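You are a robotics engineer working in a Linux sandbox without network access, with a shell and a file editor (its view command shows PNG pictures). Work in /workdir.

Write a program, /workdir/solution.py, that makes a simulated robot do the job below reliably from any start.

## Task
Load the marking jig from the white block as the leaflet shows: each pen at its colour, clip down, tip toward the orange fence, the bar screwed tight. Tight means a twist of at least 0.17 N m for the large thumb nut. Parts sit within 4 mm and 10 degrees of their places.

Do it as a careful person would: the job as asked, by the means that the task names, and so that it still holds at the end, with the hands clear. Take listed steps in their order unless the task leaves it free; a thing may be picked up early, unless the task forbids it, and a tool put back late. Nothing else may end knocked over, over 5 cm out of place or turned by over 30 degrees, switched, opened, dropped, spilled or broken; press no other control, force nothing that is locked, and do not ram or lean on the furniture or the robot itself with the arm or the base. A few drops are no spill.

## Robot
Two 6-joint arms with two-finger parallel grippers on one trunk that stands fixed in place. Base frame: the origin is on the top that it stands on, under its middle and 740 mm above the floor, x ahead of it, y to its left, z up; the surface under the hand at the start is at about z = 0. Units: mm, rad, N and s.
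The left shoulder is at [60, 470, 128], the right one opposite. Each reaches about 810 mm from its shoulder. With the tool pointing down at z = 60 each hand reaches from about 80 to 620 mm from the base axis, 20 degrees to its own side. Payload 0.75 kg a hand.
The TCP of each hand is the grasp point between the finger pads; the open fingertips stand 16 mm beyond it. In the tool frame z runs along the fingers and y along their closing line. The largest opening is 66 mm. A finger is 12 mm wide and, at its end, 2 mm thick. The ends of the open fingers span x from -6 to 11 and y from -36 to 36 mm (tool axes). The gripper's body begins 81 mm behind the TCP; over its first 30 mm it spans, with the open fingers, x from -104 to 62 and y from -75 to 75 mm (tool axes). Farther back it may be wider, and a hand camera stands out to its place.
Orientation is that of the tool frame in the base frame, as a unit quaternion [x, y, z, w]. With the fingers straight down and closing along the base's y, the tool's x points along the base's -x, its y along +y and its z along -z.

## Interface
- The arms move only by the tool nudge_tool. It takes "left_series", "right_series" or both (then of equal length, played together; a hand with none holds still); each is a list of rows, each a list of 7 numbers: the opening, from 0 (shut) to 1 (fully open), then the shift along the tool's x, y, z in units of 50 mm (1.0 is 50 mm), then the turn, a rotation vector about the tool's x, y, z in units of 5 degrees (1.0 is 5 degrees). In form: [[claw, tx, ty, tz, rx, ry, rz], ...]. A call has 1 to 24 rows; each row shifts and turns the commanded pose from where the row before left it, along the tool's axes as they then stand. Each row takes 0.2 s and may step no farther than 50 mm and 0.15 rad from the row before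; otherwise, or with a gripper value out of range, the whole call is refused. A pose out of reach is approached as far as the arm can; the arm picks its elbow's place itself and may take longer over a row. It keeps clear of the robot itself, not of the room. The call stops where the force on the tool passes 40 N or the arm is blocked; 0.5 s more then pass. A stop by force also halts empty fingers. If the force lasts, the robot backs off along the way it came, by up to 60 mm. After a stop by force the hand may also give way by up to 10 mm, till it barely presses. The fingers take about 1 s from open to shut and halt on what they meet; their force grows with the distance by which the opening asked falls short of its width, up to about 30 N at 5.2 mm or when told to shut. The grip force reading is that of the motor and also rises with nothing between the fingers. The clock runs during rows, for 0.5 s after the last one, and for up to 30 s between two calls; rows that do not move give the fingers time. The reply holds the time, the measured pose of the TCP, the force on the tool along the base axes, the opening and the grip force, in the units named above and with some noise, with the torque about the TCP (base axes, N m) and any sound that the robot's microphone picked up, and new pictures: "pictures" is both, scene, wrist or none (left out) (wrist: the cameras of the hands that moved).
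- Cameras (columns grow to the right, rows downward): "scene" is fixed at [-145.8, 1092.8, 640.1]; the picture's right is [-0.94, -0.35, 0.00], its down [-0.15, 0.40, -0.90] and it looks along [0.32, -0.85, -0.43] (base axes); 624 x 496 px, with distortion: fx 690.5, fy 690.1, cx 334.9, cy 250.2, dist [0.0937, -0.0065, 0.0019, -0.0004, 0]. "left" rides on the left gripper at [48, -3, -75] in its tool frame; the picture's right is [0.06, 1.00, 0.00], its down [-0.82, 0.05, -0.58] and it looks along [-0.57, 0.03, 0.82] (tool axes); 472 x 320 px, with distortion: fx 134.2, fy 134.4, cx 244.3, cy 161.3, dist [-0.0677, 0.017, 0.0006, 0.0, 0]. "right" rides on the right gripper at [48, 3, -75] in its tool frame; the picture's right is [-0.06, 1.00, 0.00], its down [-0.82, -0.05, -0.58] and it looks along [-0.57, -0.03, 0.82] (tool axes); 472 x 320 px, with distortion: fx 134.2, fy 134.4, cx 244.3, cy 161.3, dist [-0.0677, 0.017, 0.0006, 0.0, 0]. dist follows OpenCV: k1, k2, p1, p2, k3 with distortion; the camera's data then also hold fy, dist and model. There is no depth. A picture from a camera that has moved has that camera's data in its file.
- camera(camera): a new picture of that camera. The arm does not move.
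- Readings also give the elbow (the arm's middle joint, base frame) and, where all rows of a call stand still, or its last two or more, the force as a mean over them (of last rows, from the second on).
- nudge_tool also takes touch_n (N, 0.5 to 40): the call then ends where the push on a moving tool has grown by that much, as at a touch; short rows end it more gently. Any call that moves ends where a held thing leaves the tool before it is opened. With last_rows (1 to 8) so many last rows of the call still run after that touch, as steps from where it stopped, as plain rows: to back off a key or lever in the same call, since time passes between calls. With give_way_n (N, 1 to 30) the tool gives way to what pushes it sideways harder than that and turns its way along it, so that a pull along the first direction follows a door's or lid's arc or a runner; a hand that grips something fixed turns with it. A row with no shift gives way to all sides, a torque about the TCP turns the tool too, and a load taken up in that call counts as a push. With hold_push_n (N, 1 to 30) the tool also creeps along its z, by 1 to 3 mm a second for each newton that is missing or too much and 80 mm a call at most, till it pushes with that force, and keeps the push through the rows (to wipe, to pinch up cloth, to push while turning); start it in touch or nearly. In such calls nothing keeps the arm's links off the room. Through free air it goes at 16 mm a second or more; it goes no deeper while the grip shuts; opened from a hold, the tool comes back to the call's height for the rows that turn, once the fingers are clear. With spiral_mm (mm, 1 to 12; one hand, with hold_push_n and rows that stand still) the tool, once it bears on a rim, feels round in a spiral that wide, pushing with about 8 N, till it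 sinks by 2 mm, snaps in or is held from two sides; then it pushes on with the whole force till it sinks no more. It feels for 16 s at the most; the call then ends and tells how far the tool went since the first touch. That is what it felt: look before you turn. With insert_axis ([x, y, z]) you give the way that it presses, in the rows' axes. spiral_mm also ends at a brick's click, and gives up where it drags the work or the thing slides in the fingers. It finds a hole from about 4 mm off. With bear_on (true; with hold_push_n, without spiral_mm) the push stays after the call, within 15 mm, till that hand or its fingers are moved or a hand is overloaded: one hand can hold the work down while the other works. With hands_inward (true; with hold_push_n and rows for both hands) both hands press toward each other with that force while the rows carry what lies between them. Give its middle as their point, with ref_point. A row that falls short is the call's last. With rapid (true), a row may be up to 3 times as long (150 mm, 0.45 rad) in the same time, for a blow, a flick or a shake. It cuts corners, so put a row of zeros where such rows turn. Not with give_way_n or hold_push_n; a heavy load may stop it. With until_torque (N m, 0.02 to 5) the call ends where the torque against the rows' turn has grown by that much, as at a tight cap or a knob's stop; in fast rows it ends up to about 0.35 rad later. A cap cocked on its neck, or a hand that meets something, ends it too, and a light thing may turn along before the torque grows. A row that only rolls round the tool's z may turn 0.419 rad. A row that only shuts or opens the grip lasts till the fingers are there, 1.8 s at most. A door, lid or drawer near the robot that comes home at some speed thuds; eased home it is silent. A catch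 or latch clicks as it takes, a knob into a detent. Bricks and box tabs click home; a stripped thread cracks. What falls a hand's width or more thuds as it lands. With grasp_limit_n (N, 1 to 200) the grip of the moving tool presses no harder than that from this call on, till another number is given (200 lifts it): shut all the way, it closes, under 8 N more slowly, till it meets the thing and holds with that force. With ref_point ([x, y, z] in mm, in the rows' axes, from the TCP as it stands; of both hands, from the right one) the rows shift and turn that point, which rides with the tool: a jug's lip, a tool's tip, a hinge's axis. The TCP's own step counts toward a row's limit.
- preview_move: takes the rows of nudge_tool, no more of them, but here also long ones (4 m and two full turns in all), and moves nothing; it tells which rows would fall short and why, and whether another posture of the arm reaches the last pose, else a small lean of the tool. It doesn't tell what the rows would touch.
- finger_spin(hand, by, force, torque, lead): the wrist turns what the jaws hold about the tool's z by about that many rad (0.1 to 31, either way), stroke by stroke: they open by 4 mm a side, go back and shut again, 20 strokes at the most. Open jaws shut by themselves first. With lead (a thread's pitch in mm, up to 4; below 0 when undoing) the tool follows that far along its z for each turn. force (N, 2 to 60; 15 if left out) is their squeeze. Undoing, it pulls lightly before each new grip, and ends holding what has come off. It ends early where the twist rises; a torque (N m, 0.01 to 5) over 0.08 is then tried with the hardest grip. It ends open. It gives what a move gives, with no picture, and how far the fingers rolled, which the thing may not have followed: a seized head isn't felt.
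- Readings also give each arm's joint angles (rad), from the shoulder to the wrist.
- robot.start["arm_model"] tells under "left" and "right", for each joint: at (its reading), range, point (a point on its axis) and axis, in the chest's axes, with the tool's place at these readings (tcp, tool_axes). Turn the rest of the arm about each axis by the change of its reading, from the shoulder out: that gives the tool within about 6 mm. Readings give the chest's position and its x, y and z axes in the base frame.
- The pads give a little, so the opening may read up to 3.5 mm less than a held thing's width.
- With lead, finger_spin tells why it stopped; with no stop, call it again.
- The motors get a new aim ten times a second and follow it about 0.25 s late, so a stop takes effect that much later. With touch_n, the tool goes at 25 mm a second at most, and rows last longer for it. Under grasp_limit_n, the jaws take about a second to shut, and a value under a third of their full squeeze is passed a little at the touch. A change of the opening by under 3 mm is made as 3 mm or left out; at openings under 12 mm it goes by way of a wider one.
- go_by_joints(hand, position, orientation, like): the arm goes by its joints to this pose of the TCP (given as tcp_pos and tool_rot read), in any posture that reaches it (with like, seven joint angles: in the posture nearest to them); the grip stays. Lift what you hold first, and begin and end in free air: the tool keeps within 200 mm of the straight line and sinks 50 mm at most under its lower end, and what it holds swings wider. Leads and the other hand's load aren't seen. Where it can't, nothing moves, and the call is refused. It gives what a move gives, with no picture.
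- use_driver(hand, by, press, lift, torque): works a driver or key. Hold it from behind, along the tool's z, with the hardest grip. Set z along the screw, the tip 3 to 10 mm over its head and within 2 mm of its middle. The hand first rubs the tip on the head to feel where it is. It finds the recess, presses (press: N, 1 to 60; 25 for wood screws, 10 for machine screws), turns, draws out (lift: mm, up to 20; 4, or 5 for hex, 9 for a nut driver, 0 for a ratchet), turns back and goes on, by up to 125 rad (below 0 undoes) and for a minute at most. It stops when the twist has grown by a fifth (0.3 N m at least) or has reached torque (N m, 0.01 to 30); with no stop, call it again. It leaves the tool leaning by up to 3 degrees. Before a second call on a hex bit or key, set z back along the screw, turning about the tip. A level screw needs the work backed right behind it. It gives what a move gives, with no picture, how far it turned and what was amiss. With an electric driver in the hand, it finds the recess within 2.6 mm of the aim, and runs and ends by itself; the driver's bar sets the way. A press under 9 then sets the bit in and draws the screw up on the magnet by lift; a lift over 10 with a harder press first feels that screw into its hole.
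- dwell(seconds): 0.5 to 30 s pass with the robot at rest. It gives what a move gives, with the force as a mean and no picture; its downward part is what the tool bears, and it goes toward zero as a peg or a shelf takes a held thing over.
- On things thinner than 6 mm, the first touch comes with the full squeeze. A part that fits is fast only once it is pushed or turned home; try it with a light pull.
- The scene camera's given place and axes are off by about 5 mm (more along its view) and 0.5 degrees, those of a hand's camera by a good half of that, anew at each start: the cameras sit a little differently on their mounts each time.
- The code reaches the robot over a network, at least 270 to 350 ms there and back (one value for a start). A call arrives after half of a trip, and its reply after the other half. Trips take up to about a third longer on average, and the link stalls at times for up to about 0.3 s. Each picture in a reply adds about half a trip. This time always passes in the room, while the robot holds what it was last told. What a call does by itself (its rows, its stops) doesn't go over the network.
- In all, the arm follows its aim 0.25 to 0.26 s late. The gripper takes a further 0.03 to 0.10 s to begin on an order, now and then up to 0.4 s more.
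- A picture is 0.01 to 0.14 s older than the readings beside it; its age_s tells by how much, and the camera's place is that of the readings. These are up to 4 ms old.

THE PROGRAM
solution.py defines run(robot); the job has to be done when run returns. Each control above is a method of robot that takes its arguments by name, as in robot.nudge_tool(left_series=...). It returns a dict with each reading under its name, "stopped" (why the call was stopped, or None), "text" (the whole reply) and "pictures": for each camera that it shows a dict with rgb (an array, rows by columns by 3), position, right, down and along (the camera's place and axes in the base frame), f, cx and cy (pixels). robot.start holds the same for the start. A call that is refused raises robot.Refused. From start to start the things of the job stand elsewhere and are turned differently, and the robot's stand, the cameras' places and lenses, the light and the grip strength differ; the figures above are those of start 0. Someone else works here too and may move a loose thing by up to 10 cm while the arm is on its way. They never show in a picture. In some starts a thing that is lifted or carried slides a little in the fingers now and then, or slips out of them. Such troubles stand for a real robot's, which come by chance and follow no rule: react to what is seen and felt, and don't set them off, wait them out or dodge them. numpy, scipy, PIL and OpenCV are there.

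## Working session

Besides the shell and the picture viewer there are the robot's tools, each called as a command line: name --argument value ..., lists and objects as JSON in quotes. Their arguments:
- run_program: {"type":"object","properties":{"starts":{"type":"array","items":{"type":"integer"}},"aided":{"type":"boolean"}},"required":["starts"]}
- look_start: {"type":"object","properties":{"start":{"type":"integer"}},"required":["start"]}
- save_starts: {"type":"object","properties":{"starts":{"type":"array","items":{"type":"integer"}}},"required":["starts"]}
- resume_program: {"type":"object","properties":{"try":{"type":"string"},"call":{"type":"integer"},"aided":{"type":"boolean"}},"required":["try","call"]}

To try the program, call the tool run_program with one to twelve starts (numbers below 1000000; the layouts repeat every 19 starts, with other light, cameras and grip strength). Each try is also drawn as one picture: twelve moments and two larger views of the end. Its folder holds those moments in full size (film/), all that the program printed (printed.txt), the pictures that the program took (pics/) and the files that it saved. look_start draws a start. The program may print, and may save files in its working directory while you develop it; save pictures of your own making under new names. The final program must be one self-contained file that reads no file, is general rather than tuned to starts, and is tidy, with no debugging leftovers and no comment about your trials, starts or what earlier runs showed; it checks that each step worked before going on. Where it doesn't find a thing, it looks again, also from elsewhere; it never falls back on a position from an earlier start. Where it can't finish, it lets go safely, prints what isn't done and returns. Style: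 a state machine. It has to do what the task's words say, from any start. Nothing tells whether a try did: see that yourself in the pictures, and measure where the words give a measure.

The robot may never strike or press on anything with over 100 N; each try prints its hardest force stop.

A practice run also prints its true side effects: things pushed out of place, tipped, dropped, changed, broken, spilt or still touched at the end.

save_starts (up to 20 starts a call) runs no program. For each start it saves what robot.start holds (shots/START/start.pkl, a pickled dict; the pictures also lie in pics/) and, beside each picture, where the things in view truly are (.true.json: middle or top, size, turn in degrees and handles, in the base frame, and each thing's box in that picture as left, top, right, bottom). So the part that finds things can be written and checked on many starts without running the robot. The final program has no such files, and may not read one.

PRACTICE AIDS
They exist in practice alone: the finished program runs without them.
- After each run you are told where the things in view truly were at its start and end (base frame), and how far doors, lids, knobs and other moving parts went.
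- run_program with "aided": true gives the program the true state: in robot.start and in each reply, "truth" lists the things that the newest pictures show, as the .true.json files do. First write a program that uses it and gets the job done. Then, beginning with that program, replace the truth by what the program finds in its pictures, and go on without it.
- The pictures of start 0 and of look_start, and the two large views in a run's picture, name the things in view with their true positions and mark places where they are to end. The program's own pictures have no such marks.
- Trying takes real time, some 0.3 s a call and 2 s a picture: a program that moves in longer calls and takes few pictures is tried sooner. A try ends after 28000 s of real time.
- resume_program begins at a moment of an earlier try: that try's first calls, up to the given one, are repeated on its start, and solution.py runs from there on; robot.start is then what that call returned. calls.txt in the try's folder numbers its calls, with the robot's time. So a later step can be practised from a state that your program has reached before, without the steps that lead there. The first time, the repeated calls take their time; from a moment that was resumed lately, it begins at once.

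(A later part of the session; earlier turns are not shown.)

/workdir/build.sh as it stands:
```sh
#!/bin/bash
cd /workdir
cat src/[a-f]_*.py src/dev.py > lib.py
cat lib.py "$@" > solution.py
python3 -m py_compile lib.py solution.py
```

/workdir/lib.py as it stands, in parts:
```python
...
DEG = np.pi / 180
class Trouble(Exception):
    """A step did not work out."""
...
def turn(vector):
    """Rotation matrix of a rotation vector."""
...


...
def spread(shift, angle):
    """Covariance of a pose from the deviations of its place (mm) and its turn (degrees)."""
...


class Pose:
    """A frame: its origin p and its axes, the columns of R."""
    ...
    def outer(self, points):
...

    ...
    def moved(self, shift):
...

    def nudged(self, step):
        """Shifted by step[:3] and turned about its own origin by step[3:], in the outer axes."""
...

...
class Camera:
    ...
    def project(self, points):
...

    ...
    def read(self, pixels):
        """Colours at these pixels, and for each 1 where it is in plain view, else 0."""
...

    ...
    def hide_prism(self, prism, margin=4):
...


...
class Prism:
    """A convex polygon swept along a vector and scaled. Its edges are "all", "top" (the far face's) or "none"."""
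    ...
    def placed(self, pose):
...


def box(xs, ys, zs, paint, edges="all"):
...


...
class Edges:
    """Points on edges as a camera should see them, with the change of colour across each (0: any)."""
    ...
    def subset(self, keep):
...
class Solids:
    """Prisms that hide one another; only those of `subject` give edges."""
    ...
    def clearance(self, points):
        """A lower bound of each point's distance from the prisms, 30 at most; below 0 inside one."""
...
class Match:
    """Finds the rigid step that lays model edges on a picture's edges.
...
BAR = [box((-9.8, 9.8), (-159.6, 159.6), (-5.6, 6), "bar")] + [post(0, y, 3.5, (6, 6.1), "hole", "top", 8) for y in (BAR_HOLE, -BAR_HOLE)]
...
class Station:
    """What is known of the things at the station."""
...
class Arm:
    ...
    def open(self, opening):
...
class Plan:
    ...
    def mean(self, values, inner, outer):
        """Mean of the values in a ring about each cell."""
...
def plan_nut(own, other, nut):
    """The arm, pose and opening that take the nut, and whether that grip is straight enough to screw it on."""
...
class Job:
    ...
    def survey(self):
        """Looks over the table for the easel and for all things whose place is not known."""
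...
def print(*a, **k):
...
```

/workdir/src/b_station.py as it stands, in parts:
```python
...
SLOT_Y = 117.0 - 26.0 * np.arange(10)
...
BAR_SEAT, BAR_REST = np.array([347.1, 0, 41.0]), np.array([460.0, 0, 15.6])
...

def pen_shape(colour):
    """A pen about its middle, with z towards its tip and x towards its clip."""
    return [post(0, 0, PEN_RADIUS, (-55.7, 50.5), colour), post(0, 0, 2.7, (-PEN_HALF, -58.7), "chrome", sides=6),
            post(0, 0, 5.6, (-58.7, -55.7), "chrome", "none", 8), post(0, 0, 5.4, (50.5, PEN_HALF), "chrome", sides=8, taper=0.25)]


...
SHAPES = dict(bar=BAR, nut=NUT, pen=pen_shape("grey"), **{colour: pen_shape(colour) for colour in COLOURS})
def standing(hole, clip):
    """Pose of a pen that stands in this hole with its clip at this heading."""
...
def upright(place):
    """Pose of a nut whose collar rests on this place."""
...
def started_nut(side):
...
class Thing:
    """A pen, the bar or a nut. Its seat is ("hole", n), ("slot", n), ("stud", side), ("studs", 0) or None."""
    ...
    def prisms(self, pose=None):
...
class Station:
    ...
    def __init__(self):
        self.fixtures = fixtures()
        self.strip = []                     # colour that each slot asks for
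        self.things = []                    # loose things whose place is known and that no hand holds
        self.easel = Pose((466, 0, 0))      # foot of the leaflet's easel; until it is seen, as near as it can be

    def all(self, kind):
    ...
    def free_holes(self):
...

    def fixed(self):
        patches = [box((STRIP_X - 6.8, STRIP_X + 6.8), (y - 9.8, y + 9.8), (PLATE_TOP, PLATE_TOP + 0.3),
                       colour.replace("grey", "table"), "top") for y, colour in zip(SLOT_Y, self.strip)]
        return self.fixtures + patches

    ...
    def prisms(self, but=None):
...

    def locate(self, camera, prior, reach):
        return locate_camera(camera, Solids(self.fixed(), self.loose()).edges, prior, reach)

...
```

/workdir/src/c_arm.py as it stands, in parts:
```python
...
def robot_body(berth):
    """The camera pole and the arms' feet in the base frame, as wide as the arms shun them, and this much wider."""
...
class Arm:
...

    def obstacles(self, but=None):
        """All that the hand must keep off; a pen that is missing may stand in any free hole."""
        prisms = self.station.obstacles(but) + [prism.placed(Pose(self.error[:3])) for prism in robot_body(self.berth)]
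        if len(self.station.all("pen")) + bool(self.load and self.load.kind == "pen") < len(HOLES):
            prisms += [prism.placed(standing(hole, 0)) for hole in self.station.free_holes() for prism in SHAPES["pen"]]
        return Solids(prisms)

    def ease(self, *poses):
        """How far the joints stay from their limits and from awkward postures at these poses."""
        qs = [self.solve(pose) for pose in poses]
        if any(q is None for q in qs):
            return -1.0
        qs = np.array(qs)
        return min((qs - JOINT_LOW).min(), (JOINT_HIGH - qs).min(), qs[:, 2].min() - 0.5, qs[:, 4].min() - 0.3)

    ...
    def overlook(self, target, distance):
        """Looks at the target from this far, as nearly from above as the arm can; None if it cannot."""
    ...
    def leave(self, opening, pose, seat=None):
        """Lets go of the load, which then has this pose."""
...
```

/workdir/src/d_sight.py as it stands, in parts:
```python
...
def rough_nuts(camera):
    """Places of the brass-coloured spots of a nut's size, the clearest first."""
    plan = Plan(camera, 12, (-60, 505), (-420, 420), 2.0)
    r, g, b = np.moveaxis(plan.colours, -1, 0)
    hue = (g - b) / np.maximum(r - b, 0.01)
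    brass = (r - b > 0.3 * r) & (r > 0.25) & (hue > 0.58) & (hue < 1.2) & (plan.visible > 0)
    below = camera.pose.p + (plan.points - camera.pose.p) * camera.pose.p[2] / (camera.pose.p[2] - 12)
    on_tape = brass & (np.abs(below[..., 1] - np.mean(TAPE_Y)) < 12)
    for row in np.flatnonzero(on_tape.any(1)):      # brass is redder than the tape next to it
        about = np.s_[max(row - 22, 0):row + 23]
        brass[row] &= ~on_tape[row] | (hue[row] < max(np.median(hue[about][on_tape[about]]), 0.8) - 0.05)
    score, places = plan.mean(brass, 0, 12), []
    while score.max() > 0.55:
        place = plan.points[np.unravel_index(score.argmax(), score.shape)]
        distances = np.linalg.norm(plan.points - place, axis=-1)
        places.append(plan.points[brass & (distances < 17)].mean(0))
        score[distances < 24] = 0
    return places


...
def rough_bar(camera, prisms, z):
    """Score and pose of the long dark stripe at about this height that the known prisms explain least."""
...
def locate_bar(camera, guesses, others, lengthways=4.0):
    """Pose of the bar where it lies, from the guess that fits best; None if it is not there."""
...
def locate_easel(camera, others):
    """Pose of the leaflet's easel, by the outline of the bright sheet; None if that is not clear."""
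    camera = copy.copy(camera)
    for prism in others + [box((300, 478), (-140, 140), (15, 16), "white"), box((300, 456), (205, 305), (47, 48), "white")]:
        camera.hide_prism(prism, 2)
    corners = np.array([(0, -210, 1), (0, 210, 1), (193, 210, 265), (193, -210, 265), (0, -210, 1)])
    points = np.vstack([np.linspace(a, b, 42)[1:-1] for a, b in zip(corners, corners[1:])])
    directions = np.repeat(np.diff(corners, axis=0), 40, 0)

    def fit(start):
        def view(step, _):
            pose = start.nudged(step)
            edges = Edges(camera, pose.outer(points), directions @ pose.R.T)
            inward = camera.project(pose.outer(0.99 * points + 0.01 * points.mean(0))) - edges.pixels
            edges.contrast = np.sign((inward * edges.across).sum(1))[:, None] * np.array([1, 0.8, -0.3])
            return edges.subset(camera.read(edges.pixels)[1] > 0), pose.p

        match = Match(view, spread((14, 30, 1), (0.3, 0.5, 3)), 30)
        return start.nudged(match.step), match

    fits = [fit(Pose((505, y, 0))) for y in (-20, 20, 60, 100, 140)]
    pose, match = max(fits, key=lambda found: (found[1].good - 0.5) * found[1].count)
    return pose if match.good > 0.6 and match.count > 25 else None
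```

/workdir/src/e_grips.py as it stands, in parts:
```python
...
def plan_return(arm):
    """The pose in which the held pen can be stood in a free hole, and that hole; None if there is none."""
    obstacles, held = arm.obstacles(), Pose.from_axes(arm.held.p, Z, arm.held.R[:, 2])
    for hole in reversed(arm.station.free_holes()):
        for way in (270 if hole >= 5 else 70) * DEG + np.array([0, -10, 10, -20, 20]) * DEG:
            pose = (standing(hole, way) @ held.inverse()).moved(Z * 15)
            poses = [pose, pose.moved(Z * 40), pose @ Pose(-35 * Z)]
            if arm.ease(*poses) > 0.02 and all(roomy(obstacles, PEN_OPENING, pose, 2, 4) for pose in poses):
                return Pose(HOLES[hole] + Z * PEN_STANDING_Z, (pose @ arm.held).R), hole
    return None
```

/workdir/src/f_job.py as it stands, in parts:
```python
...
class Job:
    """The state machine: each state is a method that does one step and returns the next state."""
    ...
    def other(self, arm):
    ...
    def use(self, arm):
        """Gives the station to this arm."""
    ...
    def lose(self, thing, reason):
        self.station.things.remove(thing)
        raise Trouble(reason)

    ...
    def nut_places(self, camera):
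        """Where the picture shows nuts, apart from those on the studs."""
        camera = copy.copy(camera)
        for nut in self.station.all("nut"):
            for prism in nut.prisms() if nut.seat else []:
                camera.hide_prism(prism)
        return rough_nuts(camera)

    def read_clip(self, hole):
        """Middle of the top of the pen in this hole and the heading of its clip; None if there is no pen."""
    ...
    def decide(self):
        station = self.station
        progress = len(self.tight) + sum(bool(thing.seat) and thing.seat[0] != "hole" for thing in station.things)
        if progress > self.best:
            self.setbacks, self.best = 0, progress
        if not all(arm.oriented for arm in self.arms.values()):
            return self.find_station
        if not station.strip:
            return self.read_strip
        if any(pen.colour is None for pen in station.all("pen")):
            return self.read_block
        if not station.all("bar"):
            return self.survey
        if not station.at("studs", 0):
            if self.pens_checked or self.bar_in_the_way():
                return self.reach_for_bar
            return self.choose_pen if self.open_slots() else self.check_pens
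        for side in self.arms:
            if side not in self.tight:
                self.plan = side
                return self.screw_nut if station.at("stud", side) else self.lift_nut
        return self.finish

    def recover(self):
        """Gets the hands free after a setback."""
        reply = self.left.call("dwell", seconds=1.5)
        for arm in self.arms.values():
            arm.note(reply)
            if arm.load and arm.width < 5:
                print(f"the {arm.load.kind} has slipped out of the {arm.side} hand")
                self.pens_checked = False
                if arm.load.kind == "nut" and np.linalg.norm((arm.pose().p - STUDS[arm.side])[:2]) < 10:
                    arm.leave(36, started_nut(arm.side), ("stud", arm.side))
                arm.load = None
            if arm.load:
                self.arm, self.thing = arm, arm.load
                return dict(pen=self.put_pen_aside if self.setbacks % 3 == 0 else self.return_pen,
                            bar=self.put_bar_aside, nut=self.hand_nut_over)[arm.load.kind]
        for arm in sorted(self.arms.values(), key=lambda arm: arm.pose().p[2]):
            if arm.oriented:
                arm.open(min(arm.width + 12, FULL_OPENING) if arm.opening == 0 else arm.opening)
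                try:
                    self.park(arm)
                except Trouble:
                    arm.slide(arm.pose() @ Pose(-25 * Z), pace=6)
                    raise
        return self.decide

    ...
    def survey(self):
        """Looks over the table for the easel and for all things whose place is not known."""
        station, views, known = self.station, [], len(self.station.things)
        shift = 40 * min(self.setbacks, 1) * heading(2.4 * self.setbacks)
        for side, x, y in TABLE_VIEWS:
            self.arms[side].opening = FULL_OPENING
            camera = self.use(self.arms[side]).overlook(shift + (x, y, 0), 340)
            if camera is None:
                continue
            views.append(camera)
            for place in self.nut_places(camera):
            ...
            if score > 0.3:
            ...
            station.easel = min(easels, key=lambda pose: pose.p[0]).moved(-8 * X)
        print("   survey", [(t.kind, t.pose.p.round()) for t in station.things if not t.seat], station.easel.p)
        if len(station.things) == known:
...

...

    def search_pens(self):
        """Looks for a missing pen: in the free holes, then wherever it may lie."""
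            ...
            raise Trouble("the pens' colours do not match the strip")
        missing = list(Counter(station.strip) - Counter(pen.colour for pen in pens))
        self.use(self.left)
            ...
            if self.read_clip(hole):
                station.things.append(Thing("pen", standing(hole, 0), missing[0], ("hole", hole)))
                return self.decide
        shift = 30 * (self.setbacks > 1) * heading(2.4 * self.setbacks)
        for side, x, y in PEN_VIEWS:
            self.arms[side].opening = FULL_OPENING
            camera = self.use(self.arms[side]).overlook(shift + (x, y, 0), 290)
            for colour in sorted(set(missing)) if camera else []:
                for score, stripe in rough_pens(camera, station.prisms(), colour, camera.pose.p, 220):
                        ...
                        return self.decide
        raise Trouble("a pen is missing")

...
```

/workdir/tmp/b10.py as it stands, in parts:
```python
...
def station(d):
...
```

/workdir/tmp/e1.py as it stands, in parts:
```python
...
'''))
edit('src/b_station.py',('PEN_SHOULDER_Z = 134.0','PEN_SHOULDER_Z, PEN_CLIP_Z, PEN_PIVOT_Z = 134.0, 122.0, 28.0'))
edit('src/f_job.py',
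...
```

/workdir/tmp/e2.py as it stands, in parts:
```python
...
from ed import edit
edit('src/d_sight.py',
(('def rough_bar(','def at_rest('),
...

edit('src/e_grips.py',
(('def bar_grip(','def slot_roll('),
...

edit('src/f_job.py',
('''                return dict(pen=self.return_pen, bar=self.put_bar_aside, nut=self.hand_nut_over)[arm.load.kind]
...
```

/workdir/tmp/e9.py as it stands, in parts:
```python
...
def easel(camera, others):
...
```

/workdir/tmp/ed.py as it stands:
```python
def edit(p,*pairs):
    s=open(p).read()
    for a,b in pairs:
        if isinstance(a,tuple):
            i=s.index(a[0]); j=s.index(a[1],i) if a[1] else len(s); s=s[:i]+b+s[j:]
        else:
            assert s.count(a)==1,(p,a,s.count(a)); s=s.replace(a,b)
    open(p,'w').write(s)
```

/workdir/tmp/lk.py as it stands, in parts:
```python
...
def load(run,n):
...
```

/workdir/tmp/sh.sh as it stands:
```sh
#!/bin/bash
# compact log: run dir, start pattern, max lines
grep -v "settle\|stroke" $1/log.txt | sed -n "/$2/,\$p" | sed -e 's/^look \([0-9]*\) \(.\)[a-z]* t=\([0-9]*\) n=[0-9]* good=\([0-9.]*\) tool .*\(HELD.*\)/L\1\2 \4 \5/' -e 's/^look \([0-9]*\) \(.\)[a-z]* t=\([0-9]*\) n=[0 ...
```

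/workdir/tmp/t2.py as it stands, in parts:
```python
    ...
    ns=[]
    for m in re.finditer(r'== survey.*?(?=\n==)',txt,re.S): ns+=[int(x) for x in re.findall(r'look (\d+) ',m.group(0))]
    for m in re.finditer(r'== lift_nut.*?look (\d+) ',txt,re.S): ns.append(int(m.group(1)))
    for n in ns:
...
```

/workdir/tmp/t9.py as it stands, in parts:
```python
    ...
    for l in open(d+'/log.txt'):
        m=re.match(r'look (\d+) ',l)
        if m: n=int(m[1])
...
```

View /workdir/tmp/a.png

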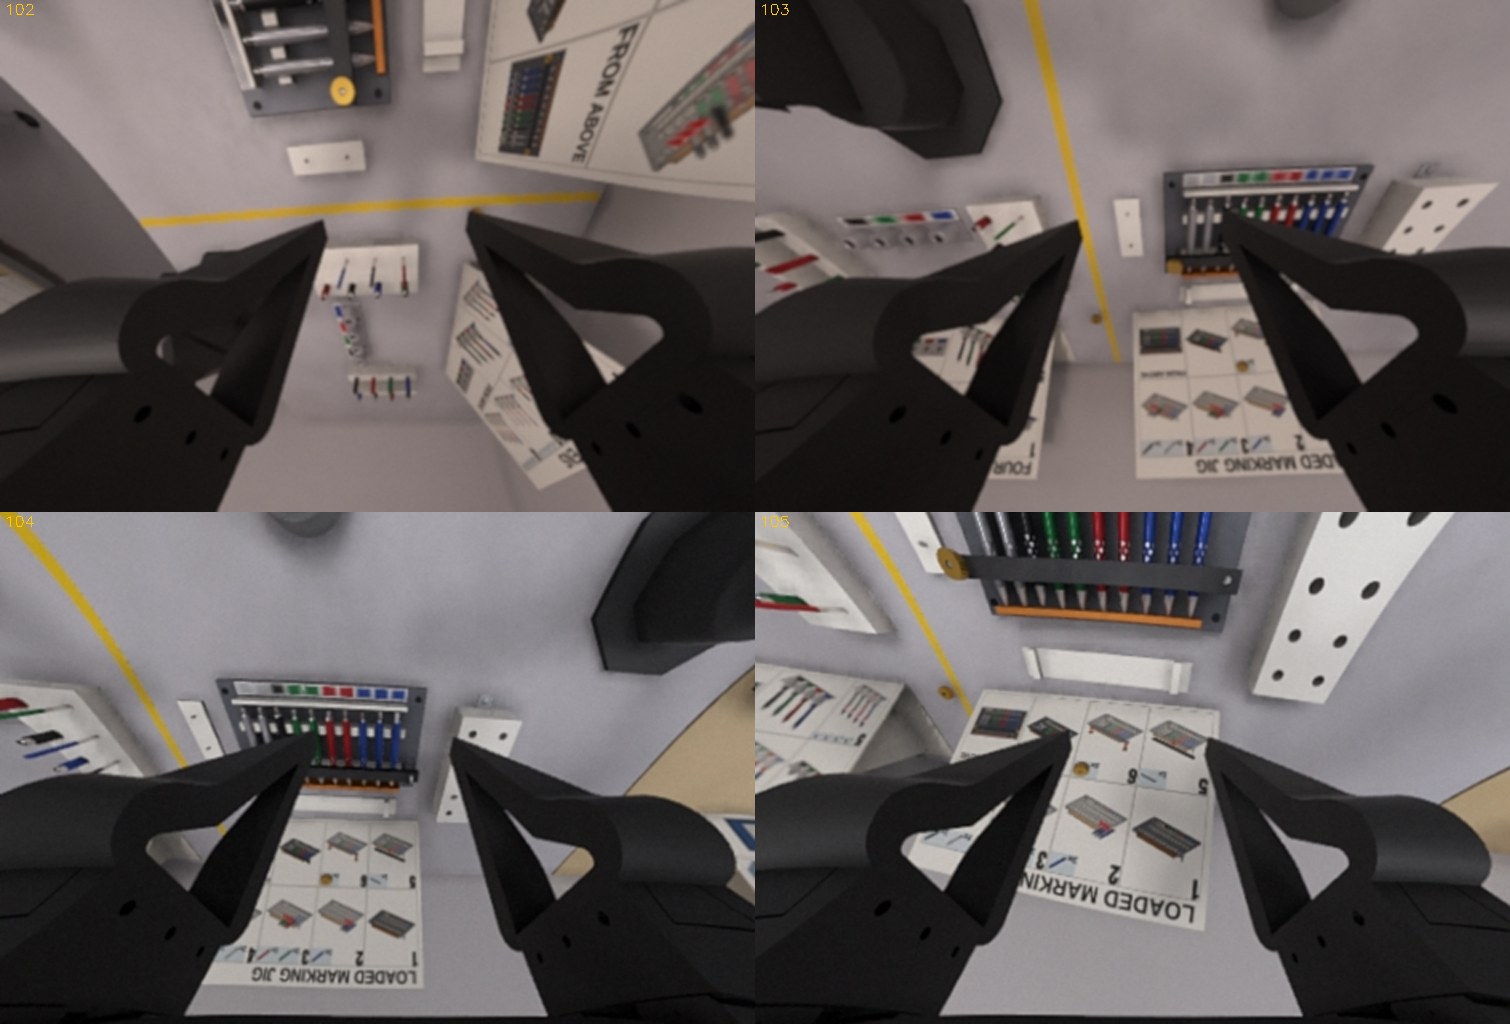

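```bash
cd /workdir && python3 - <<'EOF'
import glob,re,pickle
import numpy as np
R={}
for d in sorted(glob.glob('/workdir/runs/0[23]*_start*')):
    s=int(d.split('start')[1])
    try: t=open(d+'/log.txt').read()
    except: continue
    for m in re.finditer(r'   survey .*\] \[([-\d\. ]+)\]\n',t):
        p=[float(x) for x in m.group(1).split()]
        R.setdefault(s%19,[]).append(f"({p[0]:.0f},{p[1]:.0f})")
for k in sorted(R): print(k,' '.join(R[k][:14]))
D=pickle.load(open('/workdir/runs/036_start108/look102.pkl','rb'))
print([(t['name'],t['centre'].round()) for t in D['truth'] if 'pen' not in t['name']])
EOF
```

```text
0 (507,15) (508,15) (506,24) (507,20)
1 (482,14) (487,108) (484,12) (483,16) (483,16) (485,15) (484,19) (484,19) (483,16) (485,19) (485,13) (486,15)
2 (511,57) (510,53) (510,55) (511,56) (510,59) (510,59) (512,57) (510,60) (511,57) (511,55) (511,55) (512,56) (510,57)
3 (496,80) (493,74) (495,76) (493,74) (493,74) (493,74) (492,73) (495,78) (493,72) (491,72) (494,73)
4 (495,138) (494,138) (496,127) (495,143) (495,130) (497,145) (494,139) (496,125) (496,143) (495,141) (497,128) (495,139)
5 (484,-9) (483,-8) (483,-16) (483,-13) (483,-6) (483,-6) (483,-10) (483,-1) (479,91) (485,-6) (483,-2) (483,-12) (481,57)
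6 (506,63) (506,63) (506,62) (506,62) (506,63) (507,62) (506,68) (507,64) (506,68) (505,63) (507,67) (507,62)
7 (494,58) (494,58) (494,57) (494,60) (495,60) (494,58) (489,58) (496,57) (494,60) (494,57) (494,57) (494,58) (505,53) (505,55)
8 (498,18) (497,22) (498,18) (497,18) (499,16) (498,16) (497,18)
9 (486,-24) (486,-23) (486,-23) (486,-23) (488,75)
10 (466,0) (517,30) (500,30) (500,30) (500,30) (517,30)
11 (511,110) (511,110) (512,110) (511,17) (511,108)
12 (516,30) (515,29) (517,30) (517,30) (517,27) (515,28) (517,30) (515,30) (516,26) (515,30) (515,29) (517,28) (517,30) (517,30)
13 (504,-36) (502,65) (504,-33) (508,-25) (504,-30) (500,60) (501,87) (504,-26) (508,-25) (500,100) (504,-36) (504,-36) (502,-26) (504,-35)
14 (507,-2) (507,-3) (508,-3) (503,62)
15 (515,26) (515,26) (516,26) (516,26)
16 (507,37) (507,37) (509,36) (507,37)
17 (502,86) (502,86)
18 (486,26) (486,26)
[('clamp bar', array([348.,   1.,  41.])), ('large thumb nut', array([ 528., -322.,    8.])), ('large thumb nut', array([ 347., -147.,   55.])), ('ink refill', array([ 404., -386.,   52.])), ('ink refill', array([ 354., -386.,   52.])), ('ink refill', array([ 304., -386.,   52.]))]
```

```bash
cd /workdir && cat > tmp/t11.py <<'EOF'
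import sys; sys.path.insert(0,'/workdir/tmp')
from lk import *
import re, lib
def easel_fits(camera, others):
    camera = copy.copy(camera)
    for prism in others + [box((300, 478), (-140, 140), (15, 16), "white"), box((300, 456), (205, 305), (47, 48), "white")]:
        camera.hide_prism(prism, 2)
    corners = np.array([(0, -210, 1), (0, 210, 1), (193, 210, 265), (193, -210, 265), (0, -210, 1)])
    points = np.vstack([np.linspace(a, b, 42)[1:-1] for a, b in zip(corners, corners[1:])])
    directions = np.repeat(np.diff(corners, axis=0), 40, 0)
    def fit(start):
        def view(step, _):
            pose = start.nudged(step)
            edges = Edges(camera, pose.outer(points), directions @ pose.R.T)
            inward = camera.project(pose.outer(0.99 * points + 0.01 * points.mean(0))) - edges.pixels
            edges.contrast = np.sign((inward * edges.across).sum(1))[:, None] * np.array([1, 0.8, -0.3])
            return edges.subset(camera.read(edges.pixels)[1] > 0), pose.p
        match = Match(view, spread((14, 30, 1), (0.3, 0.5, 3)), 30)
        return start.nudged(match.step), match
    fits = [fit(Pose((505, y, 0))) for y in (-20, 20, 60, 100, 140)]
    return max(fits, key=lambda found: (found[1].good - 0.5) * found[1].count)
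for d in sorted(glob.glob('/workdir/runs/03[456]*_start*'),key=lambda d:int(d.split('start')[1])%19):
    try: txt=open(d+'/log.txt').read()
    except: continue
    for m in list(re.finditer(r'== survey.*?(?=\n==)',txt,re.S))[:3]:
        out=[]
        for n in [int(x) for x in re.findall(r'look (\d+) ',m.group(0))]:
            D=load(d,n); c=D['camera']
            bars=[t for t in D['truth'] if 'bar' in t['name']]
            oth=[BAR[0].placed(Pose(t['centre'],turn(Z*(t['yaw']+90)*DEG))) for t in bars if np.linalg.norm(t['centre'][:2]-(460,0))>0] 
            oth=[BAR[0].placed(Pose(t['centre'])) for t in bars]
            p,mt=easel_fits(c,oth)
            out.append(f"({p.p[0]:.0f},{p.p[1]:.0f},{np.arctan2(p.R[1,0],p.R[0,0])/DEG:.0f}) {mt.good:.2f}/{mt.count} s{np.sqrt(mt.cov[1,1]):.1f}")
        print(int(d.split('start')[1])%19,d[-3:],' | '.join(out))
EOF
timeout 550 python3 tmp/t11.py
```

```text
0 t95 (515,15,5) 0.81/105 s0.4 | (518,17,4) 1.00/58 s0.7 | (518,23,5) 0.83/66 s1.0 | (514,23,5) 1.00/26 s29.6
0 t95 (516,13,5) 0.72/100 s0.4 | (519,16,4) 1.00/62 s0.7 | (517,21,5) 0.98/58 s0.9 | (515,20,5) 0.93/69 s0.9
1 t96 (493,15,-2) 1.00/41 s0.3 | (496,15,-1) 1.00/39 s0.6 | (500,16,3) 0.97/77 s1.2 | (493,34,-1) 0.71/92 s0.9
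2 t97 (518,56,4) 0.54/109 s0.6 | (522,50,5) 1.00/80 s0.7 | (505,64,-3) 0.79/111 s1.2 | (518,57,4) 1.00/35 s1.2
3 t98 (498,72,-1) 1.00/30 s0.3 | (504,71,-1) 1.00/39 s1.1 | (484,63,2) 0.76/96 s1.7 | (503,80,-3) 0.87/91 s0.9
3 t98 (502,73,-2) 0.86/103 s0.4 | (518,71,-1) 0.95/56 s0.6 | (514,72,2) 0.79/128 s1.1 | (499,21,-3) 1.00/23 s29.9
4 t99 (503,139,-1) 0.73/74 s1.0 | (500,136,3) 1.00/55 s0.9 | (480,121,3) 0.73/51 s2.3 | (504,127,-1) 0.86/85 s0.8
5 100 (495,-6,1) 0.93/43 s0.4 | (497,-7,1) 1.00/37 s0.7 | (501,-5,4) 1.00/42 s0.8 | (492,-14,2) 1.00/21 s1.9
6 101 (513,63,5) 0.78/99 s0.4 | (516,62,5) 1.00/53 s0.7 | (525,67,7) 0.53/93 s1.4 | (516,55,5) 0.93/88 s0.9
6 101 (514,63,5) 0.79/98 s0.4 | (518,62,4) 1.00/54 s0.7 | (517,68,6) 0.56/85 s1.4 | (515,67,5) 0.98/83 s0.9
6 101 (515,62,5) 0.89/93 s0.3 | (518,62,4) 1.00/57 s0.7 | (516,66,5) 0.79/86 s1.0 | (514,63,5) 1.00/22 s29.5
7 102 (502,57,-2) 0.79/101 s0.4 | (506,57,1) 0.97/66 s0.6 | (509,58,2) 0.89/65 s1.3 | (505,63,-2) 0.86/93 s0.7
8 103 (505,18,2) 0.68/110 s0.3 | (509,19,2) 0.97/80 s0.7 | (510,22,4) 0.92/59 s1.2 | (505,20,2) 1.00/23 s29.9
9 104 (496,-16,-2) 0.93/46 s0.4 | (498,-17,-2) 0.99/74 s0.6 | (504,-14,2) 0.97/40 s0.9 | (496,75,-1) 0.67/91 s1.2
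10 105 (532,30,-0) 0.94/34 s0.3 | (530,29,0) 0.98/49 s0.7 | (531,32,2) 0.92/66 s1.1 | (523,60,-0) 1.00/22 s30.0
11 t87 (519,110,-1) 0.63/95 s0.7 | (488,103,1) 0.96/57 s1.5 | (491,92,4) 0.74/117 s1.5 | (522,98,-1) 0.97/86 s1.1
11 106 (519,109,-1) 0.62/99 s0.7 | (516,106,1) 1.00/48 s0.7 | (523,115,-1) 0.63/79 s1.5 | (520,59,-1) 1.00/25 s30.0
11 106 (519,108,-1) 0.76/90 s0.5 | (519,105,0) 1.00/53 s0.7 | (522,105,2) 0.83/60 s1.4 | (520,99,-1) 1.00/26 s30.0
12 107 (524,30,0) 0.89/106 s0.3 | (505,29,0) 1.00/38 s0.6 | (529,32,2) 0.94/64 s1.0 | (524,20,-0) 1.00/22 s30.0
13 108 (516,-25,-1) 0.84/44 s0.6 | (517,-26,0) 0.95/97 s0.8 | (515,-24,3) 0.96/52 s1.0 | (512,-35,1) 0.70/110 s0.7
13 108 (515,-25,-0) 0.87/46 s0.6 | (516,-26,0) 0.96/96 s0.8 | (514,-23,3) 1.00/62 s0.8 | (512,-36,1) 0.70/111 s0.6
13 108 (510,-29,2) 0.54/110 s0.7 | (518,-27,-0) 0.93/104 s0.9 | (515,-23,2) 1.00/64 s0.7 | (509,60,2) 0.83/24 s29.9
14 109 (516,-2,4) 0.83/109 s0.4 | (518,-1,3) 1.00/60 s0.7 | (518,2,5) 1.00/63 s0.8 | (514,22,3) 1.00/24 s29.7
15 t91 (524,26,-2) 0.85/104 s0.4 | (524,25,-1) 1.00/58 s0.6 | (529,27,1) 0.89/105 s1.1 | (525,26,-2) 0.75/103 s0.8
15 110 (524,26,-2) 0.83/104 s0.3 | (522,25,-2) 1.00/58 s0.6 | (526,30,-2) 0.94/65 s1.1 | (526,45,-2) 0.82/92 s0.9
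16 t92 (515,37,-1) 0.75/106 s0.3 | (518,37,-0) 1.00/84 s0.6 | (518,38,1) 0.82/61 s1.2 | (518,60,-2) 0.81/93 s1.0
16 t92 (517,36,-1) 0.87/104 s0.3 | (520,36,-1) 1.00/93 s0.6 | (521,40,0) 0.95/58 s1.2 | (517,59,-1) 1.00/25 s30.0
16 111 (515,37,-1) 0.74/106 s0.3 | (517,38,-1) 0.97/79 s0.6 | (518,39,1) 0.88/68 s1.2 | (517,26,-2) 0.78/97 s1.1
17 t93 (509,85,-4) 0.65/102 s0.6 | (482,83,-2) 0.94/53 s1.0 | (479,70,0) 0.91/81 s1.7 | (513,95,-5) 0.89/91 s1.0
17 112 (510,86,-5) 0.60/98 s0.7 | (481,83,-2) 0.95/57 s1.0 | (474,69,-0) 0.81/98 s1.8 | (513,95,-5) 0.90/92 s0.9
18 t94 (494,26,-0) 1.00/37 s0.3 | (499,26,-0) 1.00/36 s0.7 | (503,28,4) 0.97/78 s1.4 | (493,20,-0) 1.00/25 s30.0
18 113 (494,26,-1) 1.00/38 s0.3 | (495,26,-0) 1.00/33 s0.7 | (506,28,4) 1.00/82 s1.1 | (494,28,-0) 0.75/102 s0.8
```

```bash
cd /workdir && cp -r src old/src_036 && python3 - <<'EOF'
import sys; sys.path.insert(0,'tmp')
from ed import edit
edit('src/b_station.py',
('''def pen_shape(colour):''','''def easel(foot, half_width):
    """The room that a leaflet on its easel takes up."""
    wedge = np.array([(0, -half_width, 0), (204, -half_width, 280), (330, -half_width, 0)])
    return Prism(wedge, Y * 2 * half_width, "white").placed(foot)


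def neighbour():
    """The station on the other side of the tape."""
    return [easel(Pose((485, -630, 0)), 250), box((222, 440), (-800, -355), (0, 35), "white"),
            box((240, 420), (-800, -377), (0, 110), "white")]


def pen_shape(colour):'''),
('''        self.easel = Pose((466, 0, 0))      # foot of the leaflet's easel; until it is seen, as near as it can be
''','''        self.unseen = set()                 # holes that a lost pen may have fallen into
        self.easel = easel(Pose((466, 0, 0)), 330)      # until it is seen, as near and as wide as it can be
'''),
(('''    def obstacles(self, but=None):
        """All that a hand must keep off, with''','''    def locate(self, camera'''),'''    def obstacles(self, but=None):
        """All that a hand must keep off, with the pens that may stand where it has not looked."""
        unseen = [prism.placed(standing(hole, 0)) for hole in self.unseen for prism in SHAPES["pen"]]
        return self.prisms(but) + unseen + [self.easel] + neighbour()

    def miss(self, thing):
        """Takes note that a thing has gone."""
        if thing in self.things:
            self.things.remove(thing)
        if thing.kind == "pen":
            self.unseen = set(self.free_holes())

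'''))
edit('src/c_arm.py',
(('''        """All that the hand must keep off; a pen''','''    def ease(self'''),'''        body = [prism.placed(Pose(self.error[:3])) for prism in robot_body(self.berth)]
        return Solids(self.station.obstacles(but) + body)

'''))
edit('src/d_sight.py',
('(-60, 505), (-420, 420), 2.0)','(-60, 580), (-420, 420), 2.0)'),
('''"""Pose of the leaflet's easel, by''','''"""Pose of the foot of the leaflet's easel, by'''))
edit('src/e_grips.py',
('''    for hole in reversed(arm.station.free_holes()):
''','''    for hole in sorted(set(arm.station.free_holes()) - arm.station.unseen, reverse=True):
'''))
edit('src/f_job.py',
('''        self.station.things.remove(thing)
        raise Trouble(reason)''','''        self.station.miss(thing)
        raise Trouble(reason)'''),
('''        """Where the picture shows nuts, apart from those on the studs."""
        camera = copy.copy(camera)
''','''        """Where the picture shows nuts, apart from those on the studs and those printed on the leaflet."""
        camera, leaflet = copy.copy(camera), Solids([self.station.easel])
'''),
('''        return rough_nuts(camera)
''','''        return [place for place in rough_nuts(camera) if leaflet.clearance(np.linspace(place, camera.pose.p, 50)).min() > -5]
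'''),
('''                    arm.leave(36, started_nut(arm.side), ("stud", arm.side))
                arm.load = None
''','''                    arm.leave(36, started_nut(arm.side), ("stud", arm.side))
                else:
                    self.station.miss(arm.load)
                arm.load = None
'''),
(('''            camera = self.use(self.arms[side]).overlook(shift + (x, y, 0), 340)''','''        print("   survey"'''),
'''            views += filter(None, [self.use(self.arms[side]).overlook(shift + (x, y, 0), 340)])
        if views and not station.all("bar"):
            score, pose, camera = max(((*rough_bar(camera, station.prisms(), 20), camera) for camera in views), key=lambda bar: bar[0])
            if score > 0.3:
                station.things.append(Thing("bar", locate_bar(camera, [pose], station.prisms()) or pose))
        for bar in station.all("bar"):
            station.easel = find_easel(views, bar.prisms()[:1]) or station.easel
        for place in itertools.chain(*map(self.nut_places, views)):
            if all(np.linalg.norm((nut.pose.p - place)[:2]) > 28 for nut in station.all("nut")):
                station.things.append(Thing("nut", upright(place * (1, 1, 0))))
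'''),
('station.easel.p)','station.easel.corners[[0, 3]].round().tolist())'),
('''                station.things.append(Thing("pen", standing(hole, 0), missing[0], ("hole", hole)))
                return self.decide
''','''                station.things.append(Thing("pen", standing(hole, 0), missing[0], ("hole", hole)))
                station.unseen = station.unseen - {hole} if missing[1:] else set()
                return self.decide
            station.unseen.discard(hole)
'''),
('''        missing = list(Counter(station.strip) - Counter(pen.colour for pen in pens))''',
 '''        missing = list((Counter(station.strip) - Counter(pen.colour for pen in pens)).elements())'''))
open('src/d_sight.py','a').write('''

def find_easel(views, others):
    """The room that the easel takes up, by the near views of it and, where they agree, by the others; or None."""
    feet = {camera: foot for camera in views if (foot := locate_easel(camera, others))}
    near = [foot for camera, foot in feet.items() if camera.pose.p[0] > 260]
    if not near:
        return None
    foot, sides = min(near, key=lambda pose: pose.p[0]), np.array([pose.p[1] for pose in feet.values()])
    agreed = (np.abs(sides - np.median(sides)) < 15).sum() > 1
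    return easel(foot.moved(-8 * X) @ Pose(Y * (np.median(sides) - foot.p[1])), 240 if agreed else 330)
''')
EOF
./build.sh && grep -n "easel" src/x1[234].py; cat src/x13.py; cat src/x12.py
```

```text
_wake_up2 = Job.wake_up
def wake_up(self):
    self.robot.start.setdefault("pictures", {})
    for arm in self.arms.values():
        arm.open(66)
        self.robot.start["pictures"][arm.side] = self.robot.camera(camera=arm.side)["pictures"][arm.side]
    state = _wake_up2(self)
    self.station.things = [Thing("pen", lying(s), None, ("slot", s)) for s in range(10)]
    return state
Job.wake_up = wake_up
def read_block(self):
    for pen in self.station.all("pen"): pen.colour = self.station.strip[pen.seat[1]]
    return self.decide
Job.read_block = read_block

import random
CHANCE = dict(pen=0.0, bar=1.0, nut=1.0)
SPAN = dict(pen=(3, 40), bar=(8, 30), nut=(6, 24))
STOP_AT = "reach_for_bar"
_take, _nudge = Arm.take, Arm.nudge
DICE = random.Random(0)
LAST = [False]
LEFT = dict(pen=0, bar=0, nut=0)
def take(self, thing, held):
    stray = thing.kind == "pen" and not thing.seat
    _take(self, thing, held)
    self.drop_in = None
    if not stray and LEFT[thing.kind] > 0 and DICE.random() < CHANCE[thing.kind]:
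        self.drop_in = DICE.randint(*SPAN[thing.kind])
    if not stray: LAST[0] = False
def nudge(self, rows, aim, **options):
    if self.load and getattr(self, "drop_in", None) is not None:
        if len(rows) > self.drop_in:
            k, self.drop_in = self.drop_in, None
            LEFT[self.load.kind] -= 1
            rows = rows[:k] + [[0.1 + self.width / 66, 0, 0, 0, 0, 0, 0]] * 2 + [[0.0] * 7] * 2
            self.note(self.call("nudge_tool", **{self.side + "_series": rows}))
            where = self.pose() @ self.held
            self.wake()
            raise Trouble(f"TEST DROP {self.load.colour or self.load.kind} row {k} at {where.p.round()} {where.R[:, 2]} w {self.width}")
        self.drop_in -= len(rows)
    return _nudge(self, rows, aim, **options)
Arm.take, Arm.nudge = take, nudge
_wake_up = Job.wake_up
def wake_up(self):
    DICE.seed(int(np.asarray(self.robot.start["pictures"]["left"]["rgb"]).sum()))
    return _wake_up(self)
Job.wake_up = wake_up
if STOP_AT:
    def finish_early(self): print("early finish")
    setattr(Job, STOP_AT, finish_early)
```

```bash
cd /workdir && python3 - <<'EOF'
import sys; sys.path.insert(0,'tmp')
from ed import edit
edit('src/f_job.py',
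('''        if not station.all("bar"):
            return self.survey
''','''        if station.unseen:
            return self.check_hole
        if not station.all("bar"):
            return self.survey
'''),
(('''    def search_pens(self):''','''        shift = 30 * (self.setbacks > 1)'''),
'''    def check_hole(self):
        """Looks whether a lost pen has fallen into a hole."""
        station, hole = self.station, max(self.station.unseen)
        try:
            if station.missing() and self.use(self.left) and self.read_clip(hole):
                station.things.append(Thing("pen", standing(hole, 0), station.missing()[0], ("hole", hole)))
        finally:
            station.unseen.discard(hole)
        return self.decide

    def search_pens(self):
        """Looks for a missing pen wherever it may lie."""
        station, pens = self.station, self.station.all("pen")
        if len(pens) == len(SLOT_Y):
            for pen in pens:
                pen.colour = None if pen.seat[0] == "hole" else pen.colour
            raise Trouble("the pens' colours do not match the strip")
'''),
('sorted(set(missing))','sorted(set(station.missing()))'),
('''        raise Trouble("a pen is missing")''','''        station.unseen = set(station.free_holes())
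        raise Trouble("a pen is missing")'''))
edit('src/b_station.py',
('''    def fixed(self):''','''    def missing(self):
        """Colours that the strip asks for and that no known pen has."""
        return list((Counter(self.strip) - Counter(pen.colour for pen in self.all("pen"))).elements())

    def fixed(self):'''))
EOF
./build.sh && cat > tmp/t12.py <<'EOF'
import sys; sys.path.insert(0,'/workdir/tmp')
from lk import *
import re, lib
lib.print=lambda *a,**k:None
class R:
    Refused=Exception
    start={s+k:v for s in ('left','right') for k,v in (('_joint angles',[0,0,0,1.4,0,1.7,0]),('_tcp_pos',[300,400 if s=='left' else -400,300]),('_tool_rot',[0,1,0,0]),('_gripper_width',66))}
for off in ((0,0),(-50,50),(0,100)):
    job=Job(R()); st=job.station
    st.easel=easel(Pose((504,-26,0)),240)
    for a in job.arms.values(): a.error[:2]=off
    st.things=[Thing('bar',Pose(BAR_SEAT),seat=('studs',0))]
    print(off)
    for x in (470,490,510,530,550):
        row=[]
        for y in (-370,-350,-330,-310,-290,-270,-250):
            nut=Thing('nut',upright(np.array([x,y,0.])))
            st.things.append(nut)
            s=''
            arm=job.arms['right']; arm.opening=66
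            arm.swing=lambda p:None; arm.look=lambda:True
            s+=next((str(i) for i,f in enumerate((0,40,80)) if arm.overlook(nut.pose.p,170+f)),'-')
            for own in ('right','left'):
                try:
                    a,pose,op,straight=plan_nut(job.arms[own],job.other(job.arms[own]),nut); s+='S' if straight else 'h'
                except Trouble: s+='.'
            st.things.remove(nut); row.append(s)
        print(x,' '.join(row))
EOF
timeout 550 python3 tmp/t12.py
```

```text
(0, 0)
470 0Sh 0Sh 0Sh 0Sh 0Sh 0Sh 0Sh
490 0hh 0Sh 0Sh 0Sh 0Sh 0Sh 0Sh
510 0hh 0Sh 0Sh 0Sh 0Sh 0Sh 0hh
530 0hh 0Sh 0Sh 0Sh 0Sh 0.. 0..
550 0hh 0hh 0Sh 0Sh 0hh 0.. 0..
(-50, 50)
470 0Sh 0Sh 0Sh 0Sh 0Sh 0Sh 0Sh
490 0hh 0Sh 0Sh 0Sh 0Sh 0Sh 0Sh
510 0hh 0Sh 0Sh 0Sh 0Sh 0Sh 0hh
530 0hh 0Sh 0Sh 0Sh 0Sh 0.. 0..
550 0hh 0hh 0Sh 0Sh 0hh 0.. 0..
(0, 100)
470 0Sh 0Sh 0Sh 0Sh 0Sh 0Sh 0Sh
490 0hh 0Sh 0Sh 0Sh 0Sh 0Sh 0Sh
510 0hh 0Sh 0Sh 0Sh 0Sh 0Sh 0hh
530 0hh 0Sh 0Sh 0Sh 0Sh 0.. 0..
550 0hh 0hh 0Sh 0Sh 0hh 0.. 0..
```

```bash
cd /workdir && python3 - <<'EOF'
import sys; sys.path.insert(0,'tmp')
from ed import edit
edit('src/f_job.py',
('''        try:
            if station.missing() and self.use(self.left) and self.read_clip(hole):
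''','''        self.use(self.left)
        try:
            if station.missing() and self.read_clip(hole):
'''))
EOF
./build.sh && cat > tmp/t13.py <<'EOF'
import sys; sys.path.insert(0,'/workdir/tmp')
from lk import *
import re, lib, types
tot=[0,0,0]
for d in sorted(glob.glob('/workdir/runs/03[3456]*_start*'),key=lambda d:int(d.split('start')[1])%19):
    try: txt=open(d+'/log.txt').read()
    except: continue
    st=Station(); job=types.SimpleNamespace(station=st)
    for m in list(re.finditer(r'== survey.*?(?=\n==)',txt,re.S))[:3]:
        Ds=[load(d,int(x)) for x in re.findall(r'look (\d+) ',m.group(0))]
        if not Ds: continue
        bars=[t for D in Ds for t in D['truth'] if 'bar' in t['name']][:1]
        st.easel=find_easel([D['camera'] for D in Ds],[BAR[0].placed(Pose(t['centre'])) for t in bars]) or st.easel
        st.things=[Thing(k,Pose(p,R),col,seat) for k,p,R,col,seat in Ds[0]['things'] if k=='nut' and seat]
        T={tuple(np.array(t['centre']).round()) for D in Ds for t in D['truth'] if 'nut' in t['name'] and t['centre'][2]<30}
        P=[p for D in Ds for p in Job.nut_places(job,D['camera'])]
        fp=[p[:2].round() for p in P if all(np.linalg.norm((p-t)[:2])>25 for t in T)]
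        hits=[sum(np.linalg.norm((p-t)[:2])<20 for p in P) for t in T]
        c=st.easel.corners
        print(int(d.split('start')[1])%19,d[-3:],c[0,:2].round(),c[3,:2].round(),[int(h) for h in hits],fp)
EOF
timeout 570 python3 tmp/t13.py
```

```text
0 t95 [ 526. -219.] [487. 259.] [2, 2] []
0 t95 [ 526. -221.] [488. 257.] [2] []
1 t96 [ 476. -224.] [494. 255.] [3, 3] []
2 t97 [ 527. -183.] [494. 296.] [2, 2] []
3 t98 [ 484. -169.] [496. 311.] [3, 3] []
3 t98 [ 485. -168.] [504. 311.] [2] []
4 t99 [ 490. -108.] [499. 371.] [2, 2] []
5 100 [ 490. -246.] [484. 234.] [3, 2] []
6 101 [ 524. -177.] [486. 302.] [2, 2] []
6 101 [ 525. -176.] [487. 302.] [2, 2] []
6 101 [ 528. -177.] [487. 301.] [1] []
7 102 [ 487. -182.] [501. 298.] [2, 2] []
8 103 [ 506. -221.] [487. 259.] [2, 2] []
9 104 [ 483. -255.] [490. 225.] [3, 3] []
10 105 [ 524. -210.] [524. 270.] [2, 3] []
10 t86 [ 515. -210.] [517. 270.] [2, 3] []
11 t87 [ 506. -139.] [516. 341.] [2, 3] []
11 106 [ 507. -131.] [515. 349.] [2, 2] []
11 106 [ 508. -135.] [514. 345.] [2] []
12 107 [ 517. -210.] [516. 270.] [2, 2] []
13 108 [ 510. -265.] [498. 215.] [3, 3] []
13 108 [ 510. -265.] [499. 215.] [2] []
13 108 [ 510. -265.] [499. 215.] [1] []
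14 109 [ 524. -240.] [491. 238.] [1, 2] []
15 t91 [ 507. -214.] [525. 266.] [2, 2] []
15 110 [ 507. -212.] [525. 268.] [2, 2] []
16 t92 [ 501. -202.] [513. 278.] [2, 3] []
16 t92 [ 504. -203.] [514. 276.] [2] []
16 111 [ 501. -202.] [513. 277.] [2, 3] []
17 t93 [ 482. -155.] [519. 324.] [3, 3] []
17 112 [ 480. -155.] [523. 323.] [3, 3] []
18 t94 [ 484. -214.] [487. 266.] [3, 1] []
18 113 [ 484. -213.] [488. 267.] [3, 2] []
```

```bash
cd /workdir && cat tmp/t9.py; tmp/sh.sh runs/036_start110 "lay_pen: " 70
```

```text
import sys,re; sys.path.insert(0,'/workdir/tmp')
from lk import *
import lib
out=[]
lib.print=lambda *a,**k: out.append(a) if a[0]=="   pen" else None
for d in sorted(glob.glob('/workdir/runs/03[0-6]_*')):
    n=None
    for l in open(d+'/log.txt'):
        m=re.match(r'look (\d+) ',l)
        if m: n=int(m[1])
        m=re.match(r'   pen (\w+) \[(.*?)\] \[([-\d. e+]*)\] \[([-\d. e+]*)\]',l)
        if not m: continue
        gs=[float(x) for x in re.findall(r'\d\.\d+',m[2])]
        if max(gs)<0.55: continue
        D=load(d,n); st=Station(); st.strip=D['strip']
        p=np.array(m[3].split(),float); ax=np.array(m[4].split(),float)
        st.things=[Thing(k,Pose(q,R),col,seat) for k,q,R,col,seat in D['things'] if seat or k!='pen']
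        good,pose=find_pen(D['camera'],rod_frame(p,ax),m[1],Solids(st.prisms()))
        T=[t for t in D['truth'] if 'thick' in t['name']]; t=min(T,key=lambda t:np.linalg.norm(t['centre']-pose.p)) if T else None
        say(d[-11:],n,m[1],out[-1][2],'FLIP' if pose.R[:,2]@ax<0 else '', t and (pose.p-t['centre']).round(), t and (p-t['centre']).round())
lay_pen: the pen does not lie right in slot 2
== recover t 231.1 1
== lift_stray t 244.4 1| stray plan left [1. 0. 0.52 0. 0.5 ] 26.0|L29l 0.82| pen blue [np.float64(0.81), np.float64(0.74)] [314.75 92.81 31.77] [ 0.99 -0.04 -0.15] blue| stray plan left [1. 0. 0.52 0. 0.5 ] 26.0|L30l 0.83| pen blue [np.float64(0.7), np.float64(0.72)] [309.11 93.01 30.42] [-0.99 0.04 0.11] blue| stray plan left [1. 0. 0.52 0. 0.5 ] 26.0|L31l 0.86| pen blue [np.float64(0.72), np.float64(0.74)] [313.57 92.6 30.3 ] [ 1. -0.04 -0.07] blue|lift_stray: the place of the blue pen is not clear
== recover t 267.4 1
== search_pens t 277.9 1|L32l 0.87|L33l 0.91|L34l 0.80| stripe 0.92 [310.39 95.1 20. ] 178| stripe 0.08 [438.2 155.26 20. ] 14|L35l 0.82| stripe 0.87 [311.51 91.82 20. ] 178| stripe 0.07 [311.64 201.35 20. ] 0| pen blue [np.float64(0.78), np.float64(0.75)] [306.43 92.9 31.88] [-1. 0.04 -0.03] blue
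== lift_stray t 297.5 1| stray plan left [1. 0. 0.52 0. 0.5 ] 26.0|L36l 0.82| pen blue [np.float64(0.7), np.float64(0.72)] [298.4 93.05 28.45] [ 0.99 -0.06 -0.09] blue| stray plan left [1. 0. 0.52 0. 0.5 ] 26.0|L37l 0.84| pen blue [np.float64(0.68), np.float64(0.75)] [307.62 92.96 29.93] [-1. 0.04 0.02] blue| stray plan left [1. 0. 0.52 0. 0.5 ] 26.0|L38l 0.83| pen blue [np.float64(0.8), np.float64(0.67)] [305.77 92.83 31.52] [-0.99 0.04 -0.09] blue|lift_stray: the place of the blue pen is not clear
== recover t 321.8 1
== search_pens t 332.2 1|L39l 0.88|L40l 0.91|L41l 0.82| stripe 0.91 [309.21 92.87 20. ] 178| stripe 0.09 [302.39 335.21 20. ] 86|L42l 0.82| stripe 0.88 [311.93 92.54 20. ] 178| stripe 0.07 [246.48 83.69 20. ] 94| pen blue [np.float64(0.78), np.float64(0.78)] [313.37 92.56 30.22] [ 1. -0.04 -0.07] blue
== lift_stray t 349.1 1| stray plan left [1. 0. 0.52 0. 0.5 ] 26.0|L43l 0.80| pen blue [np.float64(0.68), np.float64(0.72)] [306.5 92.85 30.46] [-1. 0.03 -0.05] blue| stray plan left [1. 0. 0.52 0. 0.5 ] 26.0|L44l 0.81| pen blue [np.float64(0.75), np.float64(0.7)] [308.98 92.89 31.86] [-0.99 0.04 0.12] blue| stray plan left [1. 0. 0.52 0. 0.5 ] 26.0|L45l 0.86| pen blue [np.float64(0.75), np.float64(0.73)] [308.86 92.66 30.88] [-0.99 0.04 0.1 ] blue
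== return_pen t 383.6 1|L46l 0.87 HELD pen [-3.2 -1.72 -2.19] tilt 88 yaw 85.0| hold [ 3.22 0. -0.83] -6.5 0.74|L47l 0.67 HELD pen [-7.67 -1.48 -2.03] tilt 177 yaw 56.0| hold [ 0.31 -0. 0.18] -0.6 0.67
== turn_pen t 411.8 1|L48l 0.92|L49l 0.92|L50l 0.94| top 5 349 0.24 0.19 [ 7.5 -1.75 134. ] 0.57|L51l 0.91| top 5 351 0.61 0.34 [ 8.5 -2.75 134. ] 0.75|L52l 0.91| top 5 352 0.88 0.49 [ 8.5 -2.75 134. ] 0.61|
```

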